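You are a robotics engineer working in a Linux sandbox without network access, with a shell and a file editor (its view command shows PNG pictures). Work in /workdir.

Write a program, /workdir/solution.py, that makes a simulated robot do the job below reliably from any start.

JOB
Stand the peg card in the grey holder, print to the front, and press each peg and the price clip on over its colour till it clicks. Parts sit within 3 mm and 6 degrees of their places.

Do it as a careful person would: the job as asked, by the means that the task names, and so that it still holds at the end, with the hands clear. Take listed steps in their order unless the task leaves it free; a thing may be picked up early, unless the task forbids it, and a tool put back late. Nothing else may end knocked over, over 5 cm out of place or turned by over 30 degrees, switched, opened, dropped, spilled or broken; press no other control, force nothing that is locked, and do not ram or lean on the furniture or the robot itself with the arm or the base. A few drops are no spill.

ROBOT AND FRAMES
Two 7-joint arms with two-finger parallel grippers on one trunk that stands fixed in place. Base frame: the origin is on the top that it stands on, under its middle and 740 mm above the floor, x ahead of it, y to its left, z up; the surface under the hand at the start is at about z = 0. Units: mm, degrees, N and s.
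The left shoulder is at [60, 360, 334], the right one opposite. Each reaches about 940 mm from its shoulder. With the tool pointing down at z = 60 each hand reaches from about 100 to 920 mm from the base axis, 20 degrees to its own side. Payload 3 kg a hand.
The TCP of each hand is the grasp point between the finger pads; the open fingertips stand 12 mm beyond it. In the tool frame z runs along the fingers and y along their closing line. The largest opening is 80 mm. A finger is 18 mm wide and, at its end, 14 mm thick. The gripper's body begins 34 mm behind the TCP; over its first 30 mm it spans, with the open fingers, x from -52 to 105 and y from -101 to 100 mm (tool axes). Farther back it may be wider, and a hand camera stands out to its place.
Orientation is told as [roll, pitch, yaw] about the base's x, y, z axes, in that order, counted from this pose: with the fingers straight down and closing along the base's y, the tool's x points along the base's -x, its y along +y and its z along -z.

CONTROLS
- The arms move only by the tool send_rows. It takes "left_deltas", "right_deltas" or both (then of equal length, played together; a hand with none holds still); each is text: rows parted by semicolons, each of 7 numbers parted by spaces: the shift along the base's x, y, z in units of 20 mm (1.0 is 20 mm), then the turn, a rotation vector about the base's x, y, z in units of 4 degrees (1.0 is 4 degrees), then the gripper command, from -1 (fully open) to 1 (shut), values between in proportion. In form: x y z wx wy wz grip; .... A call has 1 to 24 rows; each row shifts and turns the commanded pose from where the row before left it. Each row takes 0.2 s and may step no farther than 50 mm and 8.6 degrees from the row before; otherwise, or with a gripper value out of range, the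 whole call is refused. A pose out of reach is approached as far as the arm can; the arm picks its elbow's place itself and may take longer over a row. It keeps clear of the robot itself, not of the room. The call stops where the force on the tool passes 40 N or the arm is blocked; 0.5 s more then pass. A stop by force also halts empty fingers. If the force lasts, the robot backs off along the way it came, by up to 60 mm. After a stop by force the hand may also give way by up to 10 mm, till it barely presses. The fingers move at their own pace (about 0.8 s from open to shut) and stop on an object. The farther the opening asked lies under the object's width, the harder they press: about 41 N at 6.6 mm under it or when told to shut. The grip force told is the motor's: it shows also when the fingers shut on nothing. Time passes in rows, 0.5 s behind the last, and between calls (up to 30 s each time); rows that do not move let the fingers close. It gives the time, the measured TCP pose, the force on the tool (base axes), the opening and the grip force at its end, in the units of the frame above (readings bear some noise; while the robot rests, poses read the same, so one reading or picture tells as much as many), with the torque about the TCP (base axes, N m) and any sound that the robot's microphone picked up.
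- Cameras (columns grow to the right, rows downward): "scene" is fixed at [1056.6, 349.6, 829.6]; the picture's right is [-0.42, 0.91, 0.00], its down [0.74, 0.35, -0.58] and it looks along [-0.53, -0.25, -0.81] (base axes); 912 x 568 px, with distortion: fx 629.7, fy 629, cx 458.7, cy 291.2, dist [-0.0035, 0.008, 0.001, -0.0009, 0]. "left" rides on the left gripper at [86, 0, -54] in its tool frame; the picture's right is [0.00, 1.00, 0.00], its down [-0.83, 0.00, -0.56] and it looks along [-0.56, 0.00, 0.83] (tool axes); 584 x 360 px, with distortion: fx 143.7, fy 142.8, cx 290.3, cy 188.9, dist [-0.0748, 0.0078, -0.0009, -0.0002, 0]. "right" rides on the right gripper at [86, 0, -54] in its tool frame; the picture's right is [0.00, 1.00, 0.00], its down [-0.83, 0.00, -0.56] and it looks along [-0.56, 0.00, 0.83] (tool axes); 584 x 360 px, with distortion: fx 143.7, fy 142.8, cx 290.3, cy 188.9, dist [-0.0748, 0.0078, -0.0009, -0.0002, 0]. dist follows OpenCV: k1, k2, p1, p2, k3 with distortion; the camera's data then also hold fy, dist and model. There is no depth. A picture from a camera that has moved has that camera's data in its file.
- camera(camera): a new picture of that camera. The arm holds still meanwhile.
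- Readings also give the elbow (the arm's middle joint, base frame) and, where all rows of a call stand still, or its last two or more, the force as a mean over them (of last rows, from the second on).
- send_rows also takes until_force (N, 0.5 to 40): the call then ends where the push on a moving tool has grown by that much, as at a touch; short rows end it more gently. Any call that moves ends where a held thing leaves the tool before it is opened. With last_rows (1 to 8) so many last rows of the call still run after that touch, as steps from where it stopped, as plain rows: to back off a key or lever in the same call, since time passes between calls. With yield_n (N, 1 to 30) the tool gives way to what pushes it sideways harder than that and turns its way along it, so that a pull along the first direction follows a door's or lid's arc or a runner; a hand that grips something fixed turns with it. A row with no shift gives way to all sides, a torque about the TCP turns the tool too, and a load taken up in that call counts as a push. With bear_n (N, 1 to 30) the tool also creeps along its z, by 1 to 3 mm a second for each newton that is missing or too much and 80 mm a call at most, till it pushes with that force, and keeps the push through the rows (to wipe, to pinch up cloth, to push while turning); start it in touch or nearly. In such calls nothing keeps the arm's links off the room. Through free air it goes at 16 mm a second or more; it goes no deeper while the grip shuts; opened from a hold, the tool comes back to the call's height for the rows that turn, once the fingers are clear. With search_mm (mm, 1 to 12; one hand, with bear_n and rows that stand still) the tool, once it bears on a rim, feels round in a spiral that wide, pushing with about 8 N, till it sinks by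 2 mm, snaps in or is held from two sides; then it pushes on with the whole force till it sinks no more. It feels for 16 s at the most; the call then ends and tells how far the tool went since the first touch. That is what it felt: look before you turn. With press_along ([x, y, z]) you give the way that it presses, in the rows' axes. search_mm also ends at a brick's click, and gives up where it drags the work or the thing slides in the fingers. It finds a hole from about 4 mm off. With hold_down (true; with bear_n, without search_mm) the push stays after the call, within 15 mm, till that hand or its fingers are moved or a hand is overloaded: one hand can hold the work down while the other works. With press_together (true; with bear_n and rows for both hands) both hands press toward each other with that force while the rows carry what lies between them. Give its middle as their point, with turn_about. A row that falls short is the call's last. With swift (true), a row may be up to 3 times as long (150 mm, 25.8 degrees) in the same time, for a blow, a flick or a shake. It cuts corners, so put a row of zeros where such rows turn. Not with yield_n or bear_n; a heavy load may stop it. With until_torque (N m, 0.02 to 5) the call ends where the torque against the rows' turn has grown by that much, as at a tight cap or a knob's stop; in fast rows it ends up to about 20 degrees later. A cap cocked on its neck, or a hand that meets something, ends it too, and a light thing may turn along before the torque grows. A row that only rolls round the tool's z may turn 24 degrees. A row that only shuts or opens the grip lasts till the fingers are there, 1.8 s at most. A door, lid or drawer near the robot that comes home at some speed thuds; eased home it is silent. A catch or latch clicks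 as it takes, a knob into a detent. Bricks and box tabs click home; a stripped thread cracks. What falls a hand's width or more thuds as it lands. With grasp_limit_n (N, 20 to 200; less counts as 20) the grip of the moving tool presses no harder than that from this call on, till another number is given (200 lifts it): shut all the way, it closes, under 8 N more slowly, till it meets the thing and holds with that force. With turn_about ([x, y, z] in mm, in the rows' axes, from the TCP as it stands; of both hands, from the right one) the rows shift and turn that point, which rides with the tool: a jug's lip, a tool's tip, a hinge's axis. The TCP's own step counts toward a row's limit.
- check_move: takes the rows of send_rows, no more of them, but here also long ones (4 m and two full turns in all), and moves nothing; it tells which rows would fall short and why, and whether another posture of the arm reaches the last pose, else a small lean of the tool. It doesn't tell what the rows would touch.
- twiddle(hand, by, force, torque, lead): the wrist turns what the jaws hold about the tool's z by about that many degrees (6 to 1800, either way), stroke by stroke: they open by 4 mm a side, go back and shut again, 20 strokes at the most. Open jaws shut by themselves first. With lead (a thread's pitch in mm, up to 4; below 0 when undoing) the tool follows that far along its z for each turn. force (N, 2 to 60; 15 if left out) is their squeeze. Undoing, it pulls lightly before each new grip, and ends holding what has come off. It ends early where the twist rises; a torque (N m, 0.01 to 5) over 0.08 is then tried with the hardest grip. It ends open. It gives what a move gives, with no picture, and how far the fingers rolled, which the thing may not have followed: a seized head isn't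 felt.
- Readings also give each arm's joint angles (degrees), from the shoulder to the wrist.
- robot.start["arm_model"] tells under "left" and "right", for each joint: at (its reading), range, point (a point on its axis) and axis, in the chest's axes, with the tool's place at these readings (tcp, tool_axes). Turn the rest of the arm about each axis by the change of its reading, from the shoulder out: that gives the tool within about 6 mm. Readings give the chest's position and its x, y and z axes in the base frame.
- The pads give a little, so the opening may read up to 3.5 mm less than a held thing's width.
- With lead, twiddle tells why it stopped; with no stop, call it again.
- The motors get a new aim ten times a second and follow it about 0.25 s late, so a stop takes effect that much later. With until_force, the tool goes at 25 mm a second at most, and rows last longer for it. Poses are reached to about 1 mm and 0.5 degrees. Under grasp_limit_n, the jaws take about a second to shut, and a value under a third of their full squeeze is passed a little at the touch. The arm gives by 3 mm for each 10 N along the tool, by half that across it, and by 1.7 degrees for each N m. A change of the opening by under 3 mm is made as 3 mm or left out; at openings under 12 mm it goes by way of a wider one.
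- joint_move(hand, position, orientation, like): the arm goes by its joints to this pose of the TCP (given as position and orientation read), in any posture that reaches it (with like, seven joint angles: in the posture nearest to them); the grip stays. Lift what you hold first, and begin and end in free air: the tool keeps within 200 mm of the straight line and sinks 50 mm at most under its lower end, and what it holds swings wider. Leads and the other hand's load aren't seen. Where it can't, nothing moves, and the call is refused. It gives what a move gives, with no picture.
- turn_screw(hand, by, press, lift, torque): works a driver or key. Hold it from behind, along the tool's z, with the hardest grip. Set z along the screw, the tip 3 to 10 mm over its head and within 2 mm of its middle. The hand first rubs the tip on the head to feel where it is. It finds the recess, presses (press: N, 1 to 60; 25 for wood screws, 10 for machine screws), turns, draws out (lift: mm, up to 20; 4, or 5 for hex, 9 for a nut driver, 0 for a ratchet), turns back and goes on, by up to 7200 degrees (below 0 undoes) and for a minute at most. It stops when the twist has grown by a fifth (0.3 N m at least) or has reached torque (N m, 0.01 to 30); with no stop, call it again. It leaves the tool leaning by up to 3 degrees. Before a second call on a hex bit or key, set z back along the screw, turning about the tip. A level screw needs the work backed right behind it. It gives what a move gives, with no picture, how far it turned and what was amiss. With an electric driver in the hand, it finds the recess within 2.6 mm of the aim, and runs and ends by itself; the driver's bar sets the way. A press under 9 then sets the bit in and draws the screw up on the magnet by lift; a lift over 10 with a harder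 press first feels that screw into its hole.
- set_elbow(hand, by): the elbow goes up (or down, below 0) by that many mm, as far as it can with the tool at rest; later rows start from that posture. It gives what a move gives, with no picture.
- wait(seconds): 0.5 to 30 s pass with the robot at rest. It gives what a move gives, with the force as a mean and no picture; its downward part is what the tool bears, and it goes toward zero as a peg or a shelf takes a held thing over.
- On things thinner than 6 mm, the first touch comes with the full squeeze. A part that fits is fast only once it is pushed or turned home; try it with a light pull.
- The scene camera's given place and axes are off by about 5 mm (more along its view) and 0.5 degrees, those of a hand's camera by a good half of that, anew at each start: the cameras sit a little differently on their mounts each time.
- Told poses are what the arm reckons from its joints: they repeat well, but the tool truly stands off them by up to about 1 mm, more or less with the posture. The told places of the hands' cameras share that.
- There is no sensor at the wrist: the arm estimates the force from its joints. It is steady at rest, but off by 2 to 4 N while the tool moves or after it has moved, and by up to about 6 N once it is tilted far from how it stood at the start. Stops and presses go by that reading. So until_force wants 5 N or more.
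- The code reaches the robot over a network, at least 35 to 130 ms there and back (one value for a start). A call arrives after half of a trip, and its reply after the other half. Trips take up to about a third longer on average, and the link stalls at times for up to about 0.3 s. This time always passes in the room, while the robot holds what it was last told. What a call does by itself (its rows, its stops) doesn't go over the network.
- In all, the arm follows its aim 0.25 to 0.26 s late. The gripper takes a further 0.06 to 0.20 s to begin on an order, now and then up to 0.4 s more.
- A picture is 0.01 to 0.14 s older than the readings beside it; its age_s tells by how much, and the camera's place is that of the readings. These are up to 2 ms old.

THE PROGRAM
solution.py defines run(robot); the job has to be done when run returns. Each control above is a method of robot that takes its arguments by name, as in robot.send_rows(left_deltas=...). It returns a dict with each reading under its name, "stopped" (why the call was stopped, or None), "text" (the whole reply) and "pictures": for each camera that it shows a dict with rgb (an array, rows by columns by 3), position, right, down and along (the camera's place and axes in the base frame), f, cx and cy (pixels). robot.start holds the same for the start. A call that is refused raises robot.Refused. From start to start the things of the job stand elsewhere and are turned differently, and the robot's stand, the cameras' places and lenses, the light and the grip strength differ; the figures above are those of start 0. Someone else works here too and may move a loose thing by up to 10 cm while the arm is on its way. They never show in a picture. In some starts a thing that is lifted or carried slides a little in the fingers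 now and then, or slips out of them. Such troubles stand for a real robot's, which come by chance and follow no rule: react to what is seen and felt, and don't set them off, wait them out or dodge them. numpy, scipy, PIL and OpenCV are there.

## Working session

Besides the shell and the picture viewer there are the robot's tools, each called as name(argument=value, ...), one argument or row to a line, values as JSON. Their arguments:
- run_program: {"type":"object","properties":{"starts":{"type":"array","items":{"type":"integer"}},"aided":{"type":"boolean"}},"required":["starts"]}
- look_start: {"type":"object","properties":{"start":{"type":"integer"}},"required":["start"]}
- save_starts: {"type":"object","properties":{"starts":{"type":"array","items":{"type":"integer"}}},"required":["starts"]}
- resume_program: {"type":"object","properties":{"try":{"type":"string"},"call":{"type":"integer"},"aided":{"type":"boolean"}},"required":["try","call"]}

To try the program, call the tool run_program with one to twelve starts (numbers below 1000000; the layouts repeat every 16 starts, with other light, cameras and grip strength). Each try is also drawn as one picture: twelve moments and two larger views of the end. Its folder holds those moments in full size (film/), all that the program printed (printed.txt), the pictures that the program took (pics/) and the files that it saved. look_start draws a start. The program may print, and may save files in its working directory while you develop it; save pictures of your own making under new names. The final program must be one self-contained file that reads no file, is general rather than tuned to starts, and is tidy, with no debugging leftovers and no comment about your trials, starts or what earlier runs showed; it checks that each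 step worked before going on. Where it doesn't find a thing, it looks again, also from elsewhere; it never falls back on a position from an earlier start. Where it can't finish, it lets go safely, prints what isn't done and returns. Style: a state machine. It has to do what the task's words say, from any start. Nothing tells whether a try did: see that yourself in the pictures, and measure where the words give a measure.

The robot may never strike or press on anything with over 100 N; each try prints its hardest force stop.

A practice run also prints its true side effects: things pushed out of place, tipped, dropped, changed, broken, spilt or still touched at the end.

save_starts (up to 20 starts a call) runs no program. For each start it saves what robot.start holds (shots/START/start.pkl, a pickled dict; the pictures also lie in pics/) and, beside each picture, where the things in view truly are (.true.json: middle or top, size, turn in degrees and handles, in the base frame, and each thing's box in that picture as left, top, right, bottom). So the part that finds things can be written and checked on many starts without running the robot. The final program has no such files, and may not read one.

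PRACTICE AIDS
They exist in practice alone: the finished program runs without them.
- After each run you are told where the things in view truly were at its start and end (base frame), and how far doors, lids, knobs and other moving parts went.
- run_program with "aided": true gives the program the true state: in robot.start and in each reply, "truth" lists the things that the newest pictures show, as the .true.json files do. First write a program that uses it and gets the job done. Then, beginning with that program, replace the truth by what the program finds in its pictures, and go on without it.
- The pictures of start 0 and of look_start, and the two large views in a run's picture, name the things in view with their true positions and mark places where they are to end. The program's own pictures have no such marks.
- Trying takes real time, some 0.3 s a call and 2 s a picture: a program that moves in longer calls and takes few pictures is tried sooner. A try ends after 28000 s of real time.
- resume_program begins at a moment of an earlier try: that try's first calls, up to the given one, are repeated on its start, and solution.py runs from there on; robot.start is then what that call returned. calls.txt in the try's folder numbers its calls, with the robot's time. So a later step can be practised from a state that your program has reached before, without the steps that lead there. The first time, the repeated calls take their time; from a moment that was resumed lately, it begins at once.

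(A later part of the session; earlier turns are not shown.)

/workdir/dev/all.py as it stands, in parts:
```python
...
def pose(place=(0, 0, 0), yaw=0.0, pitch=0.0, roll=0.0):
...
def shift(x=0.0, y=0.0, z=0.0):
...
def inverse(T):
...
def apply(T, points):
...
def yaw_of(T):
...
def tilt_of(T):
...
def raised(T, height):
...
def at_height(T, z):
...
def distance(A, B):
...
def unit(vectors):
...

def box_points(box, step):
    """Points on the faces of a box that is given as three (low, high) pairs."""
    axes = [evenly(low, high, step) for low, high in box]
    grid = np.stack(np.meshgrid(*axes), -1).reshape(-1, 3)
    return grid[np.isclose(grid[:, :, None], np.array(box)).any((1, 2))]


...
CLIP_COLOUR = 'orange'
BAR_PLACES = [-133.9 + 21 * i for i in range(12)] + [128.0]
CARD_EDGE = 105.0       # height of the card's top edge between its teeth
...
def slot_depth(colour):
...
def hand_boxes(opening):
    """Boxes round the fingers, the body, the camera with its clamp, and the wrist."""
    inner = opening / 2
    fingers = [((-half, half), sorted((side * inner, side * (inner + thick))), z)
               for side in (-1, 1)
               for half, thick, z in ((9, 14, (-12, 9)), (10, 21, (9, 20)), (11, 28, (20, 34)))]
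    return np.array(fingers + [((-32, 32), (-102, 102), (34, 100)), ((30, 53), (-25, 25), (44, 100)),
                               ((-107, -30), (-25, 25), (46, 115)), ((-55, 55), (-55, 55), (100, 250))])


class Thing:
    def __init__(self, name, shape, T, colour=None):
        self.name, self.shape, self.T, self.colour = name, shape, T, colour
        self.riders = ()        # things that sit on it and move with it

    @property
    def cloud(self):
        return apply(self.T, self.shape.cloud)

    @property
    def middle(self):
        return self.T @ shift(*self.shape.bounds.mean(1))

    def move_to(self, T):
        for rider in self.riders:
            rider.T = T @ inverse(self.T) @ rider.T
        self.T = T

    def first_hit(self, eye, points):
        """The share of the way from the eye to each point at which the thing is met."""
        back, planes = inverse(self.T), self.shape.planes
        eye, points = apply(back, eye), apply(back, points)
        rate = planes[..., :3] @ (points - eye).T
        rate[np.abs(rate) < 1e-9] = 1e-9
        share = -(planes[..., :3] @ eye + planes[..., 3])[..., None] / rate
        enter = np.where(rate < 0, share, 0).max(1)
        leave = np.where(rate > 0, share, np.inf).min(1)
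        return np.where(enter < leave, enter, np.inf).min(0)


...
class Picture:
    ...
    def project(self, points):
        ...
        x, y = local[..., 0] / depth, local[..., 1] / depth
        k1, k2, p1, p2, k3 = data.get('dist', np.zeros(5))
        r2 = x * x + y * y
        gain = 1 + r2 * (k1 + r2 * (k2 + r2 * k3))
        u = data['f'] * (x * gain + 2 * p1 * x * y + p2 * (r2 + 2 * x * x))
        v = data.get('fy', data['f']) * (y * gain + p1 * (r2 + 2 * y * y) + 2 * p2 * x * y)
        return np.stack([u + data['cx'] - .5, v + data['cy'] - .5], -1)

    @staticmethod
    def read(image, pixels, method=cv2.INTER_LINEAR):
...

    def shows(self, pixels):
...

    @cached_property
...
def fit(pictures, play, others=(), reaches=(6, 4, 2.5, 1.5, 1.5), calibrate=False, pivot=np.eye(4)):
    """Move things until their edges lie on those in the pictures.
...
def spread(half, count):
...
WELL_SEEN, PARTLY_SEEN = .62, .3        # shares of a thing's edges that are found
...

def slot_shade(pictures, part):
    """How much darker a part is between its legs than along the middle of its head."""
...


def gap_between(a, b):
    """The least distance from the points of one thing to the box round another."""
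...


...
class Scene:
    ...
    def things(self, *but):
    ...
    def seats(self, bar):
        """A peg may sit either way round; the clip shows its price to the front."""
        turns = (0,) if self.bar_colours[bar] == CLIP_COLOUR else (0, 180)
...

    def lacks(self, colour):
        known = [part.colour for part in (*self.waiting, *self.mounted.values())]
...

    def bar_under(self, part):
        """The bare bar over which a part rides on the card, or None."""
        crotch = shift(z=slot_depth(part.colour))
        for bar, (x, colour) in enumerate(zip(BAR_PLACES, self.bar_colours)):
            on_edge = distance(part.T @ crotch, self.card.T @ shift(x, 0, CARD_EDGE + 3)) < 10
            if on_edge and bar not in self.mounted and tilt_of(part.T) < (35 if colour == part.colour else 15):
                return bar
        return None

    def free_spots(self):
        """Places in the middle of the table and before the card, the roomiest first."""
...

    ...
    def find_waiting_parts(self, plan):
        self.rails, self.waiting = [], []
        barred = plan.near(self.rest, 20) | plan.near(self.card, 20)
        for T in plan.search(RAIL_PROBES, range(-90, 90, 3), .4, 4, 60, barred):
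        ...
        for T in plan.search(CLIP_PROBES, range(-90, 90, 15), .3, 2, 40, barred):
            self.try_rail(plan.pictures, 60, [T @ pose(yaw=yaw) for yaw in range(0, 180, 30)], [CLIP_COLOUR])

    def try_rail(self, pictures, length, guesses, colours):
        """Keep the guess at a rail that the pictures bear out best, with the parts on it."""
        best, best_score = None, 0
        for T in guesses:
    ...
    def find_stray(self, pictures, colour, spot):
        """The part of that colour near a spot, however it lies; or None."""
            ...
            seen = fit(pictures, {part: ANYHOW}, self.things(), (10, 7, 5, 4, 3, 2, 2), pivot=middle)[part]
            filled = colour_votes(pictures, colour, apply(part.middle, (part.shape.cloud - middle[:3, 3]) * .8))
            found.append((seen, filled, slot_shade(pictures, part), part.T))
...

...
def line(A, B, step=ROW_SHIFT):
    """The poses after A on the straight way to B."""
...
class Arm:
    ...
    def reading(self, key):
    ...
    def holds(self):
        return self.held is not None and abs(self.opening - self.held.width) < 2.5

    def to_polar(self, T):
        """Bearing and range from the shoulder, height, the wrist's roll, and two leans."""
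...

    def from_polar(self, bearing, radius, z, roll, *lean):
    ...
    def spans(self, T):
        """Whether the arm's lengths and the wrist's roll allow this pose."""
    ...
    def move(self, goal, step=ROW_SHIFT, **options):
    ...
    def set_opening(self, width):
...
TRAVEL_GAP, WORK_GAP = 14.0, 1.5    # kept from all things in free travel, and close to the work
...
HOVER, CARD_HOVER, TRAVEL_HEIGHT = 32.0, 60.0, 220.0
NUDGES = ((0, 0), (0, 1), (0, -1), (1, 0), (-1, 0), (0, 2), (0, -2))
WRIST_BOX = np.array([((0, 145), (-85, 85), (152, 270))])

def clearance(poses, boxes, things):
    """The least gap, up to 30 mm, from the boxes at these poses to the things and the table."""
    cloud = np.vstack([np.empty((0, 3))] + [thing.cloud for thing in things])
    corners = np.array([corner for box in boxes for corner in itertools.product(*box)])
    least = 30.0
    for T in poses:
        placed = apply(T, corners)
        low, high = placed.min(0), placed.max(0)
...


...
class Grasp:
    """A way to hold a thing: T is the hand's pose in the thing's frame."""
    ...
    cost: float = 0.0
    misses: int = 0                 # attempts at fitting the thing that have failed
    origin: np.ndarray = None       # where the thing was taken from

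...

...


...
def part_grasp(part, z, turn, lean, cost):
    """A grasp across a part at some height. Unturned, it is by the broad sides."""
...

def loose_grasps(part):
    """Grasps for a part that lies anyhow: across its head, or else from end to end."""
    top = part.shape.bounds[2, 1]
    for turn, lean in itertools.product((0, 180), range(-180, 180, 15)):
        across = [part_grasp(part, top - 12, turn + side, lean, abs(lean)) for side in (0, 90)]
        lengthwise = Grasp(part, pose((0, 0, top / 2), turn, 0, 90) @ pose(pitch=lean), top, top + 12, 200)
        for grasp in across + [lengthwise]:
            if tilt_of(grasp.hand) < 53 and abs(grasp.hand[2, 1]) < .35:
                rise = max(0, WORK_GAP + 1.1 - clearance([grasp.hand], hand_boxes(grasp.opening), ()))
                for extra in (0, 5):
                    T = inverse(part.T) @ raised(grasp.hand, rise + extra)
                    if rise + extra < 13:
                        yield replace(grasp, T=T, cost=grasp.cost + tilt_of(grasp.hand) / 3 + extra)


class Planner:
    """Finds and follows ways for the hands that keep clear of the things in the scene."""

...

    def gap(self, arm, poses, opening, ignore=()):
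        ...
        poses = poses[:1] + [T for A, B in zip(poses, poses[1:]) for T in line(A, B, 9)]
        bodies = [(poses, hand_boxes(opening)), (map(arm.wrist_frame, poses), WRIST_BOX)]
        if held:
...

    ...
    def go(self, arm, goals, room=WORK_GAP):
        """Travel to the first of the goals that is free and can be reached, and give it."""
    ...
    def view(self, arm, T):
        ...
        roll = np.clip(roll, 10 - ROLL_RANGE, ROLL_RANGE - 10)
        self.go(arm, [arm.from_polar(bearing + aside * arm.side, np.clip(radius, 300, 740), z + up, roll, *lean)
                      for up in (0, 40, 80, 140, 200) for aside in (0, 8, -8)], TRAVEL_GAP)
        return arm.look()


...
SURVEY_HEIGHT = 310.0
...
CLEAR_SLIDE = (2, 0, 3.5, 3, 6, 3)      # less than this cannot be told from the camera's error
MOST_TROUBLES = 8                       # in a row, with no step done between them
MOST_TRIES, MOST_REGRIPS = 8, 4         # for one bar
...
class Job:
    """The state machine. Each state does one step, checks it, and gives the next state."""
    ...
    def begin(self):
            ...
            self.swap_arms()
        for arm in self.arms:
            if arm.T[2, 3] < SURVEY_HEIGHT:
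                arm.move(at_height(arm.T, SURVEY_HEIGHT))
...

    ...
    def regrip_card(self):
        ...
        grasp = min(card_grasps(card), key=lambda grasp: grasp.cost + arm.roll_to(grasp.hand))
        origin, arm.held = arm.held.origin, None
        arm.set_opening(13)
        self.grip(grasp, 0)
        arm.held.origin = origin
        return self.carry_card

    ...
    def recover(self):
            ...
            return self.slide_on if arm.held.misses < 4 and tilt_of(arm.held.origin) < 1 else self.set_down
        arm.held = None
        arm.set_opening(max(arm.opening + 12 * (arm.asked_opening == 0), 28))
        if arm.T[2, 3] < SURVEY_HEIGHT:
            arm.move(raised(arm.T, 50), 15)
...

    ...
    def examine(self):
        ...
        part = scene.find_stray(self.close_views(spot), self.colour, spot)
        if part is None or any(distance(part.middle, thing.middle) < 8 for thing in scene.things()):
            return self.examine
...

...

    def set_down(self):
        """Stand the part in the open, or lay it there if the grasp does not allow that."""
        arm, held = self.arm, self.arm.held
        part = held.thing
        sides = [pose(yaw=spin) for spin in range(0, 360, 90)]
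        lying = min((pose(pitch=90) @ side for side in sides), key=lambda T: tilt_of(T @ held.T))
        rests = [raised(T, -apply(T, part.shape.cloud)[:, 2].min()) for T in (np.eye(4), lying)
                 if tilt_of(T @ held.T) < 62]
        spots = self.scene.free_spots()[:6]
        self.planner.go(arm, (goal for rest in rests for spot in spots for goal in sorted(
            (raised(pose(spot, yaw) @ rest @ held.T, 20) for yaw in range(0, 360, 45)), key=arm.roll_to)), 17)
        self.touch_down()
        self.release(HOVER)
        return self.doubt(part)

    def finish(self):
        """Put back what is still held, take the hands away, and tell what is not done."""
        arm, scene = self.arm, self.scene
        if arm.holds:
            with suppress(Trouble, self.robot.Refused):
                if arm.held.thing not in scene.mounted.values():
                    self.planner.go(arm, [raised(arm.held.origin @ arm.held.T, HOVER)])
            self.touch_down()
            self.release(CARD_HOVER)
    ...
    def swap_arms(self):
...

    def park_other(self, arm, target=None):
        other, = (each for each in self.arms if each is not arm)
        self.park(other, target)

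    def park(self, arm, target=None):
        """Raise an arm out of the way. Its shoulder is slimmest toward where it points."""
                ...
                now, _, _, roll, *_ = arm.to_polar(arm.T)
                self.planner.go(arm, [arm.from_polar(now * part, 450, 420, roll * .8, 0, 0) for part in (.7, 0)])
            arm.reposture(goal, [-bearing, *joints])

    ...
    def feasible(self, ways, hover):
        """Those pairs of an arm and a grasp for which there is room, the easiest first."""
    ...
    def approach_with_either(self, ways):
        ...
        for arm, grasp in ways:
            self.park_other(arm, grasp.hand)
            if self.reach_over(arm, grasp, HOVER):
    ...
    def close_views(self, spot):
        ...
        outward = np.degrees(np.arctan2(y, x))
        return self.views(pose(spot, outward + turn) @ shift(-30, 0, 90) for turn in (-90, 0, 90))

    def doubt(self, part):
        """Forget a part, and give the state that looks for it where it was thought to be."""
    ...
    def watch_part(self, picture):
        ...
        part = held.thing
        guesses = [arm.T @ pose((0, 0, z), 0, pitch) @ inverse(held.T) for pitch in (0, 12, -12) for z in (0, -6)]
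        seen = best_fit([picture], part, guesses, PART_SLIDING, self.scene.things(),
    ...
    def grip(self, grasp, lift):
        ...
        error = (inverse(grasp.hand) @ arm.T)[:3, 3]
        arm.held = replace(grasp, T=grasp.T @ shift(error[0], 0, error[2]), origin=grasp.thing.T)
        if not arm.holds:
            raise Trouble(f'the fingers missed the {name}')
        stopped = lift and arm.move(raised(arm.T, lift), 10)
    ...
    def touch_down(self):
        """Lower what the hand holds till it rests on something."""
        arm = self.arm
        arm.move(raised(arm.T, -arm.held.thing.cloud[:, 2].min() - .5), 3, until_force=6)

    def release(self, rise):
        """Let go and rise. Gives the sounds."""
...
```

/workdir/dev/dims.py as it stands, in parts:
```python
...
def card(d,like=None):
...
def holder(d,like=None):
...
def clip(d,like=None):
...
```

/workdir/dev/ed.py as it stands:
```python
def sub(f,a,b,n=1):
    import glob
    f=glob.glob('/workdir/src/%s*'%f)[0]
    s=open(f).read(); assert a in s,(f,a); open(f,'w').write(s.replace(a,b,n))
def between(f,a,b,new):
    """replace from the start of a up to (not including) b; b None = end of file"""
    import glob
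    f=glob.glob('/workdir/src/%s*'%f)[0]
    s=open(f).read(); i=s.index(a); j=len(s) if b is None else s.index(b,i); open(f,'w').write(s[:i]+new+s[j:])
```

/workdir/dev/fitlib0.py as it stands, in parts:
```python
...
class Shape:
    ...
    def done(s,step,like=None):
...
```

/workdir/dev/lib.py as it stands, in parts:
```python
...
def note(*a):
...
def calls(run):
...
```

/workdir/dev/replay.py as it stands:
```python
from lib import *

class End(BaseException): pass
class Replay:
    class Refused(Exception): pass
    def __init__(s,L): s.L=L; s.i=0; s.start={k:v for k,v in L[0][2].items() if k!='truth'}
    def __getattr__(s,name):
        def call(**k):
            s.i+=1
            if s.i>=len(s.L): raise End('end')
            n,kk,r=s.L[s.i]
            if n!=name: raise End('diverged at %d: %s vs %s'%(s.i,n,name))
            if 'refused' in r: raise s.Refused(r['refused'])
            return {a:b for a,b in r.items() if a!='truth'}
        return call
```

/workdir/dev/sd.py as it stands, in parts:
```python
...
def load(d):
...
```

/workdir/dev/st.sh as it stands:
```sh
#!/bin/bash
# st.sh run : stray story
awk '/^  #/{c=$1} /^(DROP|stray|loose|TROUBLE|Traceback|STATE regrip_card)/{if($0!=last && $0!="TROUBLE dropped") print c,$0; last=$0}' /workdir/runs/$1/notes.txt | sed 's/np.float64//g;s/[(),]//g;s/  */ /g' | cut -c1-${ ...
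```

```bash
cd /workdir/dev && cat > t.py <<'E'
from ed import *
between('45','def slot_shade(','def gap_between(','''def right_way_up(pictures, part):
    """Above 0 if the dark slot is at the foot of the part as it is placed, and a dark price at its head."""
    half_length, half_width, top = part.shape.bounds[:, 1]
    marks = [(0, half_length, 2, 1)] + [(90, half_width, 7, -1)] * (part.colour == CLIP_COLOUR)
    zs, contrasts = np.linspace(6, top / 2 - 6, 12), []
    for picture, side, (turn, depth, half, sign) in itertools.product(pictures, (0, 180), marks):
        face = part.T @ pose(yaw=side + turn) @ shift(depth)
        if face[:3, 0] @ unit(picture.T[:3, 3] - part.middle[:3, 3]) > .25:
            pixels = picture.project(apply(face, [[(0, y, z) for y in spread(half, 7)] for z in (*zs, *(top - zs))]))
            foot, head = picture.read(picture.rgb, pixels).max(2).min(1).reshape(2, -1).mean(1)
            contrasts.append(sign * (head - foot) / (head + foot + 1))
    return np.mean(contrasts or 0)


''')
between('45','            filled = colour_votes','    @staticmethod','''            found.append((seen + .4 * right_way_up(pictures, part), seen, part.T))
        _, seen, part.T = max(found, key=lambda each: each[0])
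        note('stray', colour, [round(float(seen), 2)], part.middle[:3, 3], part.T[:3, 2], part.T[:3, 1])
        self.found = found  # DEV
        return part if seen > .75 else None

''')
between('45','    def bar_under(','    def free_spots(','''    def bar_under(self, part):
        """The bare bar over which a part stands astride the card, or None."""
        x, y, z = apply(inverse(self.card.T) @ part.T, (0, 0, slot_depth(part.colour)))
        bar = int(np.abs(BAR_PLACES - x).argmin())
        astride = abs(x - BAR_PLACES[bar]) < 8 and abs(y) < 4 and -4 < z - CARD_EDGE < 30
        straight = tilt_of(part.T) < (35 if self.bar_colours[bar] == part.colour else 8)
        return bar if astride and straight and bar not in self.mounted else None

''')
sub('45','the clip shows its price to the front','the clip keeps its front to the front')
sub('45','''        self.rails, self.waiting = [], []
''','''        known, self.rails, self.waiting = self.waiting, [], []
''')
sub('45','''for yaw in range(0, 180, 30)], [CLIP_COLOUR])
''','''for yaw in range(0, 180, 30)], [CLIP_COLOUR])
        for part in filter(self.is_new, known):
            if fit(plan.pictures, {part: np.zeros(6)}, self.things(), (4,))[part] > WELL_SEEN:
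                self.waiting.append(part)
''')
sub('45','''    def lacks(''','''    def is_new(self, part):
        return all(distance(part.middle, other.middle) > 20 for other in self.things() if other.colour == part.colour)

    def lacks(''')
sub('70','if part is None or any(distance(part.middle, thing.middle) < 8 for thing in scene.things()):','if part is None or not scene.is_new(part):')
sub('20','''    return np.array(fingers + [((-32, 32), (-102, 102), (34, 100)), ((30, 53), (-25, 25), (44, 100)),
                               ((-107, -30), (-25, 25), (46, 115)), ((-55, 55), (-55, 55), (100, 250))])''','''    return np.array(fingers + [((-32, 32), (-102, 102), (34, 100)), ((30, 52), (-25, 25), (45, 100)),
                               ((-96, -30), (-25, 25), (46.5, 115)), ((-107, -96), (-25, 25), (58, 115)),
                               ((-55, 55), (-55, 55), (100, 250))])''')
between('60','def loose_grasps(','class Planner','''def loose_grasps(part):
    """Grasps for a part that lies anyhow. The best are across its head and allow standing it up."""
    top = part.shape.bounds[2, 1]
    for turn, lean in itertools.product((0, 180), np.arange(-180, 180, 7.5)):
        cost = abs(lean) + 100 * (not -50 < lean < 62)
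        across = [part_grasp(part, z, turn + side, lean, cost + more)
                  for side in (0, 90) for z, more in ((top - 12, 0), (top / 2, 150), (12, 200))]
        lengthwise = Grasp(part, pose((0, 0, top / 2), turn, 0, 90) @ pose(pitch=lean), top, top + 12, 400)
        for grasp in across + [lengthwise]:
            if tilt_of(grasp.hand) < 58 and abs(grasp.hand[2, 1]) < .35:
                least = max(0, WORK_GAP + 1.1 - clearance([grasp.hand], hand_boxes(grasp.opening), ()))
                for rise in np.arange(least, 13, 5):
                    yield replace(grasp, T=inverse(part.T) @ raised(grasp.hand, rise),
                                  cost=grasp.cost + tilt_of(grasp.hand) / 3 + 2 * rise)


''')
sub('60','''        self.go(arm, [arm.from_polar(bearing + aside * arm.side, np.clip(radius, 300, 740), z + up, roll, *lean)
                      for up in (0, 40, 80, 140, 200) for aside in (0, 8, -8)], TRAVEL_GAP)''','''        self.go(arm, [arm.from_polar(bearing + aside * arm.side, np.clip(radius, 300, 740), z + up, roll, *lean)
                      for up, aside in VIEW_SHIFTS], TRAVEL_GAP)''')
sub('60','WRIST_BOX = ','VIEW_SHIFTS = sorted(itertools.product((0, 40, 80, 140, 200), (0, 5, -5, 10, -10)),       # mm up, degrees round\n                     key=lambda pair: pair[0] + 12 * abs(pair[1]))\nWRIST_BOX = ')
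sub('60','''(map(arm.wrist_frame, poses), WRIST_BOX)]''','''(map(arm.wrist_frame, poses), WRIST_BOX + sway)]''')
sub('60','''        bodies = [''','''        sway = np.outer((0, 1, 0), (-1, 1)) * tilt_of(poses[-1]) / 2
        bodies = [''')
sub('50','''    def to_polar(''','''    @property
    def twisted(self):
        """Moves by rows wind the upper arm up little by little, toward the ends of its joints."""
        return abs(self.reading('joint angles')[2]) > 85

    def to_polar(''')
sub('70','''    def park_other(self, arm, target=None):
        other, = (each for each in self.arms if each is not arm)
        self.park(other, target)
''','''    def make_ready(self, arm, target=None):
        """Take the other arm out of this one's way, and untwist this one."""
        other, = (each for each in self.arms if each is not arm)
        self.park(other, target)
        if arm.twisted:
            self.park(arm)
''')
sub('70','self.park_other(','self.make_ready(',9)
sub('70','''                self.planner.go(arm, [arm.from_polar(now * part, 450, 420, roll * .8, 0, 0) for part in (.7, 0)])''','''                goals = [arm.from_polar(now * part, 450, 420, roll * .8, 0, 0) for part in (.7, 0)]
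                self.planner.go(arm, goals + [at_height(arm.T, 390)])''')
sub('70','shift(-30, 0, 90)','shift(-20, 0, 90)')
sub('70','for pitch in (0, 12, -12) for z in (0, -6)]','for pitch in (0, 12, -12) for z in (0, -6, -12)]')
sub('70','MOST_TROUBLES = 8 ','MOST_TROUBLES = 12')
between('70','    def set_down(','        for arm in self.arms:\n            with suppress','''    def set_down(self):
        """Stand the part in the open, or lay it there if the grasp does not allow that."""
        arm, held = self.arm, self.arm.held
        lying = min((pose(pitch=90) @ pose(yaw=spin) @ held.T for spin in range(0, 360, 90)), key=tilt_of)
        standing = clearance([held.T], hand_boxes(held.opening), ()) > 3 and tilt_of(held.T) < 62
        hands = [held.T] * int(standing) + [at_height(lying, 20), at_height(shift(*-arm.T[:3, 3]) @ arm.T, 50)]
        spots = self.scene.free_spots()[:6]
        self.planner.go(arm, [raised(pose(spot, yaw) @ hand, HOVER)
                              for hand in hands for yaw in (180, 150, 210, 0, 30, -30) for spot in spots], 25)
        self.touch_down()
        self.release(HOVER)
        return self.doubt(held.thing)

    def finish(self):
        """Put back what is still held, take the hands away, and tell what is not done."""
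        arm, scene = self.arm, self.scene
        if arm.holds and arm.held.thing not in scene.mounted.values():
            with suppress(Trouble, self.robot.Refused):
                self.planner.go(arm, [raised(arm.held.origin @ arm.held.T, HOVER)])
            self.touch_down()
        if arm.held:
            self.release(CARD_HOVER)
''')
sub('70','''        arm.held = None
        arm.set_opening(max(arm.opening + 12 * (arm.asked_opening == 0), 28))
        if arm.T[2, 3] < SURVEY_HEIGHT:''','''        if arm.held:
            self.release(0)
        if arm.T[2, 3] < SURVEY_HEIGHT:''')
sub('70','''        origin, arm.held = arm.held.origin, None
        arm.set_opening(13)
        self.grip(grasp, 0)
        arm.held.origin = origin
''','''        grasp.origin = arm.held.origin
        arm.set_opening(13)
        arm.held = None
        self.grip(grasp, 0)
''')
sub('70','''        arm.held = replace(grasp, T=grasp.T @ shift(error[0], 0, error[2]), origin=grasp.thing.T)
''','''        arm.held = replace(grasp, T=grasp.T @ shift(error[0], 0, error[2]),
                           origin=grasp.thing.T if lift else grasp.origin)
''')
sub('70','''        arm.move(raised(arm.T, -arm.held.thing.cloud[:, 2].min() - .5), 3, until_force=6)''','''        hand = apply(arm.T, corners(hand_boxes(arm.held.opening)))
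        drop = min(arm.held.thing.cloud[:, 2].min() + .5, hand[:, 2].min() - 2)
        arm.move(raised(arm.T, -drop), 3, until_force=6)''')
sub('60','''    corners = np.array([corner for box in boxes for corner in itertools.product(*box)])
    least = 30.0
    for T in poses:
        placed = apply(T, corners)''','''    least, outermost = 30.0, corners(boxes)
    for T in poses:
        placed = apply(T, outermost)''')
sub('10','def box_points(','''def corners(boxes):
    return np.array([corner for box in boxes for corner in itertools.product(*box)])


def box_points(''')
E
python t.py; cat > fake.py <<'E'
from lib import *
class Fake:
    class Refused(Exception): pass
    start=pickle.load(open('/workdir/runs/020_start53/calls.pkl','rb'))[0][2]
def fakejob(sc):
    j=Job(Fake); j.scene=sc; j.planner=Planner(sc)
    if sc.holder.T[1,1]>0: j.swap_arms()
    j.arm=j.front_arm; return j
E
cat > t2.py <<'E'
from sd import *
from fake import *
from multiprocessing import Pool
D=pickle.load(open('sd020.pkl','rb'))
def one(i):
    d=D[i]; sc,P=load(d); t=d['truth']; c=np.array(t['centre'])
    spot=c+np.random.default_rng(i).normal(0,6,3); spot[2]=130 if c[2]>90 else 8
    p=sc.find_stray(P,d['colour'],spot)
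    if p is None: return '%d none'%i
    out=[]; kept=[]
    for s,f,T in sorted(sc.found,key=lambda x:-x[0]):
        if any(distance(T,K)<4 for K in kept): continue
        kept.append(T); out.append('(%.2f %.2f %s)'%(s,f,T[:3,2].round(1)))
    j=fakejob(sc); sc.waiting.append(p)
    G=[(a.name[0],round(g.cost),round(tilt_of(g.hand)),round(g.width)) for a,g in itertools.islice(j.feasible([(a,g) for g in loose_grasps(p) for a in j.arms],HOVER),3)]
    return '%d %s t%d %s %s'%(i,d['colour'][0],t['tilt'],' '.join(out[:2]),G)
if __name__=='__main__':
    cv2.setNumThreads(1)
    for l in Pool(2).map(one,[i for i in range(len(D)) if i not in (6,7,31,35,39) and D[i]['truth']['tilt']>15]): print(l)
E
time OMP_NUM_THREADS=1 python t2.py
```

```text
0 y t90 (1.11 1.00 [-0.9  0.4 -0. ]) (0.93 0.93 [ 0.9 -0.5  0. ]) []
1 r t61 (1.05 0.96 [-0.9  0.   0.5]) (0.88 0.90 [ 0.9 -0.  -0.5]) [('l', 36, 39, 16), ('l', 41, 47, 16), ('l', 41, 32, 16)]
3 g t52 (1.00 0.94 [-0.8  0.   0.6]) (0.82 0.88 [ 0.8 -0.  -0.6]) [('l', 17, 52, 16), ('l', 17, 52, 16), ('l', 22, 44, 16)]
13 g t90 (1.20 0.98 [-0.7  0.7 -0. ]) (0.83 0.84 [ 0.7 -0.7  0. ]) [('r', 78, 53, 16), ('r', 84, 45, 16), ('r', 94, 30, 16)]
15 o t90 (1.11 0.99 [ 0.9  0.4 -0. ]) (0.88 0.99 [-0.9 -0.4  0. ]) [('r', 209, 1, 24), ('r', 209, 1, 24), ('r', 220, 7, 24)]
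16 b t90 (0.99 0.99 [-0.3  0.9  0. ]) (0.95 0.95 [ 0.3 -0.9  0. ]) [('r', 192, 22, 12), ('r', 192, 22, 12), ('r', 195, 15, 12)]
17 b t90 (0.99 0.95 [ 0. -1. -0.]) (0.88 0.91 [-0.  1.  0.]) [('r', 73, 53, 12), ('r', 79, 45, 12), ('r', 89, 30, 12)]
19 g t101 (1.15 0.98 [ 0.1 -1.  -0.2]) (0.91 0.92 [-0.1  1.   0.2]) [('r', 203, 26, 16), ('r', 203, 26, 16), ('r', 207, 19, 16)]
21 y t90 (0.98 0.96 [1. 0. 0.]) (0.97 0.99 [-1. -0. -0.]) [('l', 420, 14, 68), ('l', 420, 14, 68), ('l', 430, 14, 68)]
22 r t25 (1.04 1.00 [0.  0.4 0.9]) (0.91 0.95 [-0.  -0.4 -0.9]) []
23 y t90 (1.04 1.00 [-1.  0. -0.]) (0.96 1.00 [ 1. -0.  0.]) [('r', 192, 23, 12), ('r', 192, 23, 12), ('r', 196, 15, 12)]
24 y t180 (1.07 1.00 [ 0. -0. -1.]) (0.85 0.82 [-0. -0.  1.]) [('r', 252, 53, 16), ('r', 258, 45, 16), ('r', 257, 45, 12)]
27 g t90 (1.13 1.00 [ 0.8 -0.6 -0. ]) (0.93 0.95 [-0.8  0.6 -0. ]) []
30 o t90 (1.01 0.90 [1.  0.3 0. ]) (0.85 0.91 [-1.  -0.3  0. ]) [('r', 422, 2, 52), ('r', 422, 2, 52), ('r', 424, 6, 52)]
32 none
36 y t90 (1.04 0.93 [-1. -0. -0.]) (0.92 0.89 [1. 0. 0.]) []
40 g t90 (1.14 0.97 [-0.3  0.9 -0. ]) (0.93 0.93 [ 0.3 -0.9  0. ]) [('r', 211, 2, 16), ('r', 222, 7, 16), ('r', 222, 7, 16)]
41 g t90 (1.20 0.99 [-0.  1.  0.]) (0.88 0.89 [ 0. -1.  0.]) [('r', 197, 22, 16), ('r', 197, 22, 16), ('r', 201, 15, 16)]
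42 g t90 (1.14 0.95 [-0.  1. -0.]) (0.89 0.89 [ 0. -1.  0.]) [('r', 198, 23, 16), ('r', 198, 23, 16), ('r', 201, 16, 16)]
real	0m27.034s
user	0m49.863s
sys	0m0.493s
```

```bash
cd /workdir/dev && cat > t2.py <<'E'
from sd import *
from fake import *
from multiprocessing import Pool
D=pickle.load(open('sd020.pkl','rb'))
def one(i):
    d=D[i]; sc,P=load(d); t=d['truth']; c=np.array(t['centre'])
    spot=c+np.random.default_rng(i).normal(0,6,3); spot[2]=130 if c[2]>90 else 8
    p=sc.find_stray(P,d['colour'],spot); j=fakejob(sc); a=j.front_arm; R=[]
    for g in loose_grasps(p):
        R.append((clearance(line(raised(g.hand,32),g.hand,9),hand_boxes(g.opening),sc.things()),g))
    out=['%d rel %s'%(i,apply(inverse(sc.card_seat),p.middle[:3,3]))]
    for gap,g in sorted(R,key=lambda x:-x[0]+x[1].cost/500)[:4]:
        per=sorted((round(clearance([raised(g.hand,z)for z in(0,16,32)],b[None],[t]),1),k,t.name) for k,b in enumerate(hand_boxes(g.opening)) for t in sc.things())[:1]
        out.append('   %.1f cost %d tilt %d w %d spans %s full %.1f %s'%(gap,g.cost,tilt_of(g.hand),g.width,[b.spans(g.hand)*1 for b in (a,j.back_arm)],j.planner.gap(a,[raised(g.hand,32),g.hand],g.opening),per))
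    return '\n'.join(out)
if __name__=='__main__':
    cv2.setNumThreads(1)
    for l in Pool(2).map(one,[0,21,22,27,36]): print(l.replace('np.float64','').replace('np.int64',''))
E
time OMP_NUM_THREADS=1 python t2.py; ./st.sh 020_start55 | sed -n 7,12p
```

```text
0 rel [-109.52  -49.12   -0.28]
   0.0 cost 205 tilt 16 w 16 spans [(1), (1)] full 0.0 [((0.0), 6, 'card')]
   0.0 cost 205 tilt 16 w 16 spans [(1), (1)] full 0.0 [((0.0), 6, 'card')]
   0.0 cost 209 tilt 10 w 16 spans [(1), (1)] full 0.0 [((0.0), 6, 'card')]
   0.0 cost 209 tilt 10 w 16 spans [(1), (1)] full 0.0 [((0.0), 6, 'card')]
21 rel [-168.67  -99.92    0.8 ]
   6.4 cost 430 tilt 14 w 67 spans [(0), (1)] full 6.2 [((6.2), 9, 'red peg')]
   6.4 cost 430 tilt 14 w 67 spans [(0), (1)] full 6.2 [((6.2), 9, 'red peg')]
   2.6 cost 420 tilt 14 w 67 spans [(0), (1)] full 2.6 [((2.6), 0, 'blue peg')]
   2.6 cost 420 tilt 14 w 67 spans [(0), (1)] full 2.6 [((2.6), 0, 'blue peg')]
22 rel [-52.   -21.04  25.81]
   2.4 cost 354 tilt 42 w 11 spans [(1), (0)] full 1.6 [((1.6), 3, 'blue peg')]
   1.1 cost 396 tilt 35 w 11 spans [(1), (0)] full 1.1 [((2.1), 0, 'holder')]
   0.9 cost 386 tilt 35 w 11 spans [(1), (0)] full 0.9 [((2.2), 0, 'holder')]
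   0.0 cost 8 tilt 24 w 11 spans [(0), (1)] full 0.0 [((0.0), 0, 'blue peg')]
27 rel [-118.48 -105.66   -1.92]
   1.1 cost 423 tilt 10 w 67 spans [(1), (1)] full 1.1 [((1.1), 1, 'rail')]
   1.1 cost 423 tilt 10 w 67 spans [(1), (1)] full 1.1 [((1.1), 1, 'rail')]
   1.0 cost 427 tilt 17 w 67 spans [(1), (1)] full 1.0 [((1.0), 1, 'rail')]
   1.0 cost 427 tilt 17 w 67 spans [(1), (1)] full 1.0 [((1.0), 1, 'rail')]
36 rel [-142.79  -31.4    -1.25]
   0.0 cost 205 tilt 16 w 16 spans [(1), (1)] full 0.0 [((0.0), 0, 'holder')]
   0.0 cost 205 tilt 16 w 16 spans [(1), (1)] full 0.0 [((0.0), 3, 'holder')]
   0.0 cost 209 tilt 9 w 16 spans [(1), (1)] full 0.0 [((0.0), 0, 'holder')]
   0.0 cost 209 tilt 9 w 16 spans [(1), (1)] full 0.0 [((0.0), 3, 'holder')]
#389 stray blue [0.82 0.96] [ 553.56 -126.41 33.08] [-0.01 0.01 1. ] [ 0.01 1. -0.01]
#482 DROP green peg 8 16
#531 stray green [0.96 0.95] [ 380.94 -155.72 5.98] [ 0.82 -0.57 0. ] [ 0.57 0.82 -0.02]
#534 loose [-12.11 -0.29 55.54 -0. -45. -0. ] 59.94274663719986
#560 stray green [0.99 0.79] [ 429.59 -278.9 33.56] [ 0.01 -0.01 1. ] [ 0.7 0.72 -0. ]
#588 stray blue [0.64 0.56] [ 554.8 -126.6 57.44] [ 0.64 -0.07 -0.77] [ 0.77 -0.03 0.64]
real	0m6.944s
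user	0m11.521s
sys	0m0.235s
```

```bash
cd /workdir/dev && cat > t.py <<'E'
from ed import *
between('60','def loose_grasps(','class Planner','''def loose_grasps(part, card):
    """Grasps for a part that lies anyhow.

    The best are across its head and allow standing it up. Next to the card there is room only
    for fingers that close along that, and they take the part whichever way it turns between them.
    """
    top, (x, y, _), middle = part.shape.bounds[2, 1], part.T[:3, 2], part.middle[:3, 3]
    across = [part_grasp(part, z, turn, lean, cost + abs(lean) + 100 * (not -50 < lean < 62))
              for turn in range(0, 360, 90) for lean in np.arange(-180, 180, 7.5)
              for z, cost in ((top - 12, 0), (top / 2, 150), (12, 200))]
    wide = [Grasp(part, inverse(part.T) @ pose(middle, yaw + turn) @ pose((back * np.sign(lean), 0, 0), 0, lean),
                  42, 80, 500 + 5 * back, tolerance=34)
            for yaw in (np.degrees(np.arctan2(y, x)), yaw_of(card.T)) for turn in (90, -90)
            for lean in range(-55, 56, 5) for back in (0, 4)]
    for grasp in across + wide:
        if tilt_of(grasp.hand) < 58 and abs(grasp.hand[2, 1]) < .35:
            least = max(0, WORK_GAP + 1.1 - clearance([grasp.hand], hand_boxes(grasp.opening), ()))
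            for rise in np.arange(least, 13, 5):
                yield replace(grasp, T=inverse(part.T) @ raised(grasp.hand, rise),
                              cost=grasp.cost + tilt_of(grasp.hand) / 3 + 2 * rise)


''')
sub('60','''    misses: int = 0 ''','''    tolerance: float = 2.5          # of the width
    misses: int = 0 ''')
sub('50','abs(self.opening - self.held.width) < 2.5','abs(self.opening - self.held.width) < self.held.tolerance')
sub('70','loose_grasps(part)','loose_grasps(part, self.scene.card)')
E
python t.py; sed -i 's/loose_grasps(p)/loose_grasps(p,sc.card)/;s/x\[1\].cost\/500)\[:4\]/x[1].cost\/500)[:2]+sorted(R,key=lambda x:x[1].cost)[:3]/' t2.py; time OMP_NUM_THREADS=1 python t2.py
```

```text
0 rel [-109.52  -49.12   -0.28]
   2.6 cost 525 tilt 20 w 42 spans [(1), (0)] full 2.6 [((2.6), 0, 'blue peg')]
   2.6 cost 527 tilt 25 w 42 spans [(1), (0)] full 2.6 [((2.6), 0, 'blue peg')]
   0.0 cost 205 tilt 16 w 16 spans [(1), (1)] full 0.0 [((0.0), 6, 'card')]
   0.0 cost 205 tilt 16 w 16 spans [(1), (1)] full 0.0 [((0.0), 6, 'card')]
   0.0 cost 209 tilt 10 w 16 spans [(1), (1)] full 0.0 [((0.0), 6, 'card')]
21 rel [-168.67  -99.92    0.8 ]
   7.6 cost 550 tilt 14 w 42 spans [(0), (1)] full 7.6 [((7.6), 0, 'blue peg')]
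   7.6 cost 550 tilt 15 w 42 spans [(0), (1)] full 7.6 [((7.6), 0, 'blue peg')]
   0.0 cost 72 tilt 52 w 11 spans [(1), (1)] full 0.0 [((0.0), 6, 'card')]
   0.0 cost 77 tilt 44 w 11 spans [(1), (1)] full 0.0 [((0.0), 6, 'card')]
   0.0 cost 87 tilt 29 w 11 spans [(1), (1)] full 0.0 [((0.0), 6, 'blue peg')]
22 rel [-52.   -21.04  25.81]
   6.2 cost 553 tilt 39 w 42 spans [(1), (0)] full 4.6 [((4.6), 3, 'green peg')]
   5.4 cost 558 tilt 55 w 42 spans [(0), (1)] full 0.0 [((3.2), 0, 'green peg')]
   0.0 cost 8 tilt 24 w 11 spans [(0), (1)] full 0.0 [((0.0), 0, 'blue peg')]
   0.0 cost 8 tilt 24 w 11 spans [(1), (0)] full 0.0 [((0.0), 0, 'card')]
   0.0 cost 13 tilt 17 w 11 spans [(0), (1)] full 0.0 [((0.0), 0, 'blue peg')]
27 rel [-118.48 -105.66   -1.92]
   2.6 cost 520 tilt 4 w 42 spans [(1), (1)] full 2.6 [((2.6), 0, 'blue peg')]
   2.6 cost 523 tilt 9 w 42 spans [(1), (1)] full 2.6 [((2.6), 0, 'blue peg')]
   2.5 cost 517 tilt 0 w 42 spans [(1), (1)] full 2.5 [((2.5), 4, 'rail')]
   0.0 cost 517 tilt 0 w 42 spans [(1), (1)] full 0.0 [((0.0), 9, 'blue peg')]
   0.0 cost 517 tilt 0 w 42 spans [(1), (0)] full 0.0 [((0.0), 3, 'rail')]
36 rel [-142.79  -31.4    -1.25]
   0.0 cost 205 tilt 16 w 16 spans [(1), (1)] full 0.0 [((0.0), 0, 'holder')]
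   0.0 cost 205 tilt 16 w 16 spans [(1), (1)] full 0.0 [((0.0), 3, 'holder')]
   0.0 cost 205 tilt 16 w 16 spans [(1), (1)] full 0.0 [((0.0), 0, 'holder')]
   0.0 cost 205 tilt 16 w 16 spans [(1), (1)] full 0.0 [((0.0), 3, 'holder')]
   0.0 cost 209 tilt 9 w 16 spans [(1), (1)] full 0.0 [((0.0), 0, 'holder')]
real	0m15.884s
user	0m28.648s
sys	0m0.263s
```

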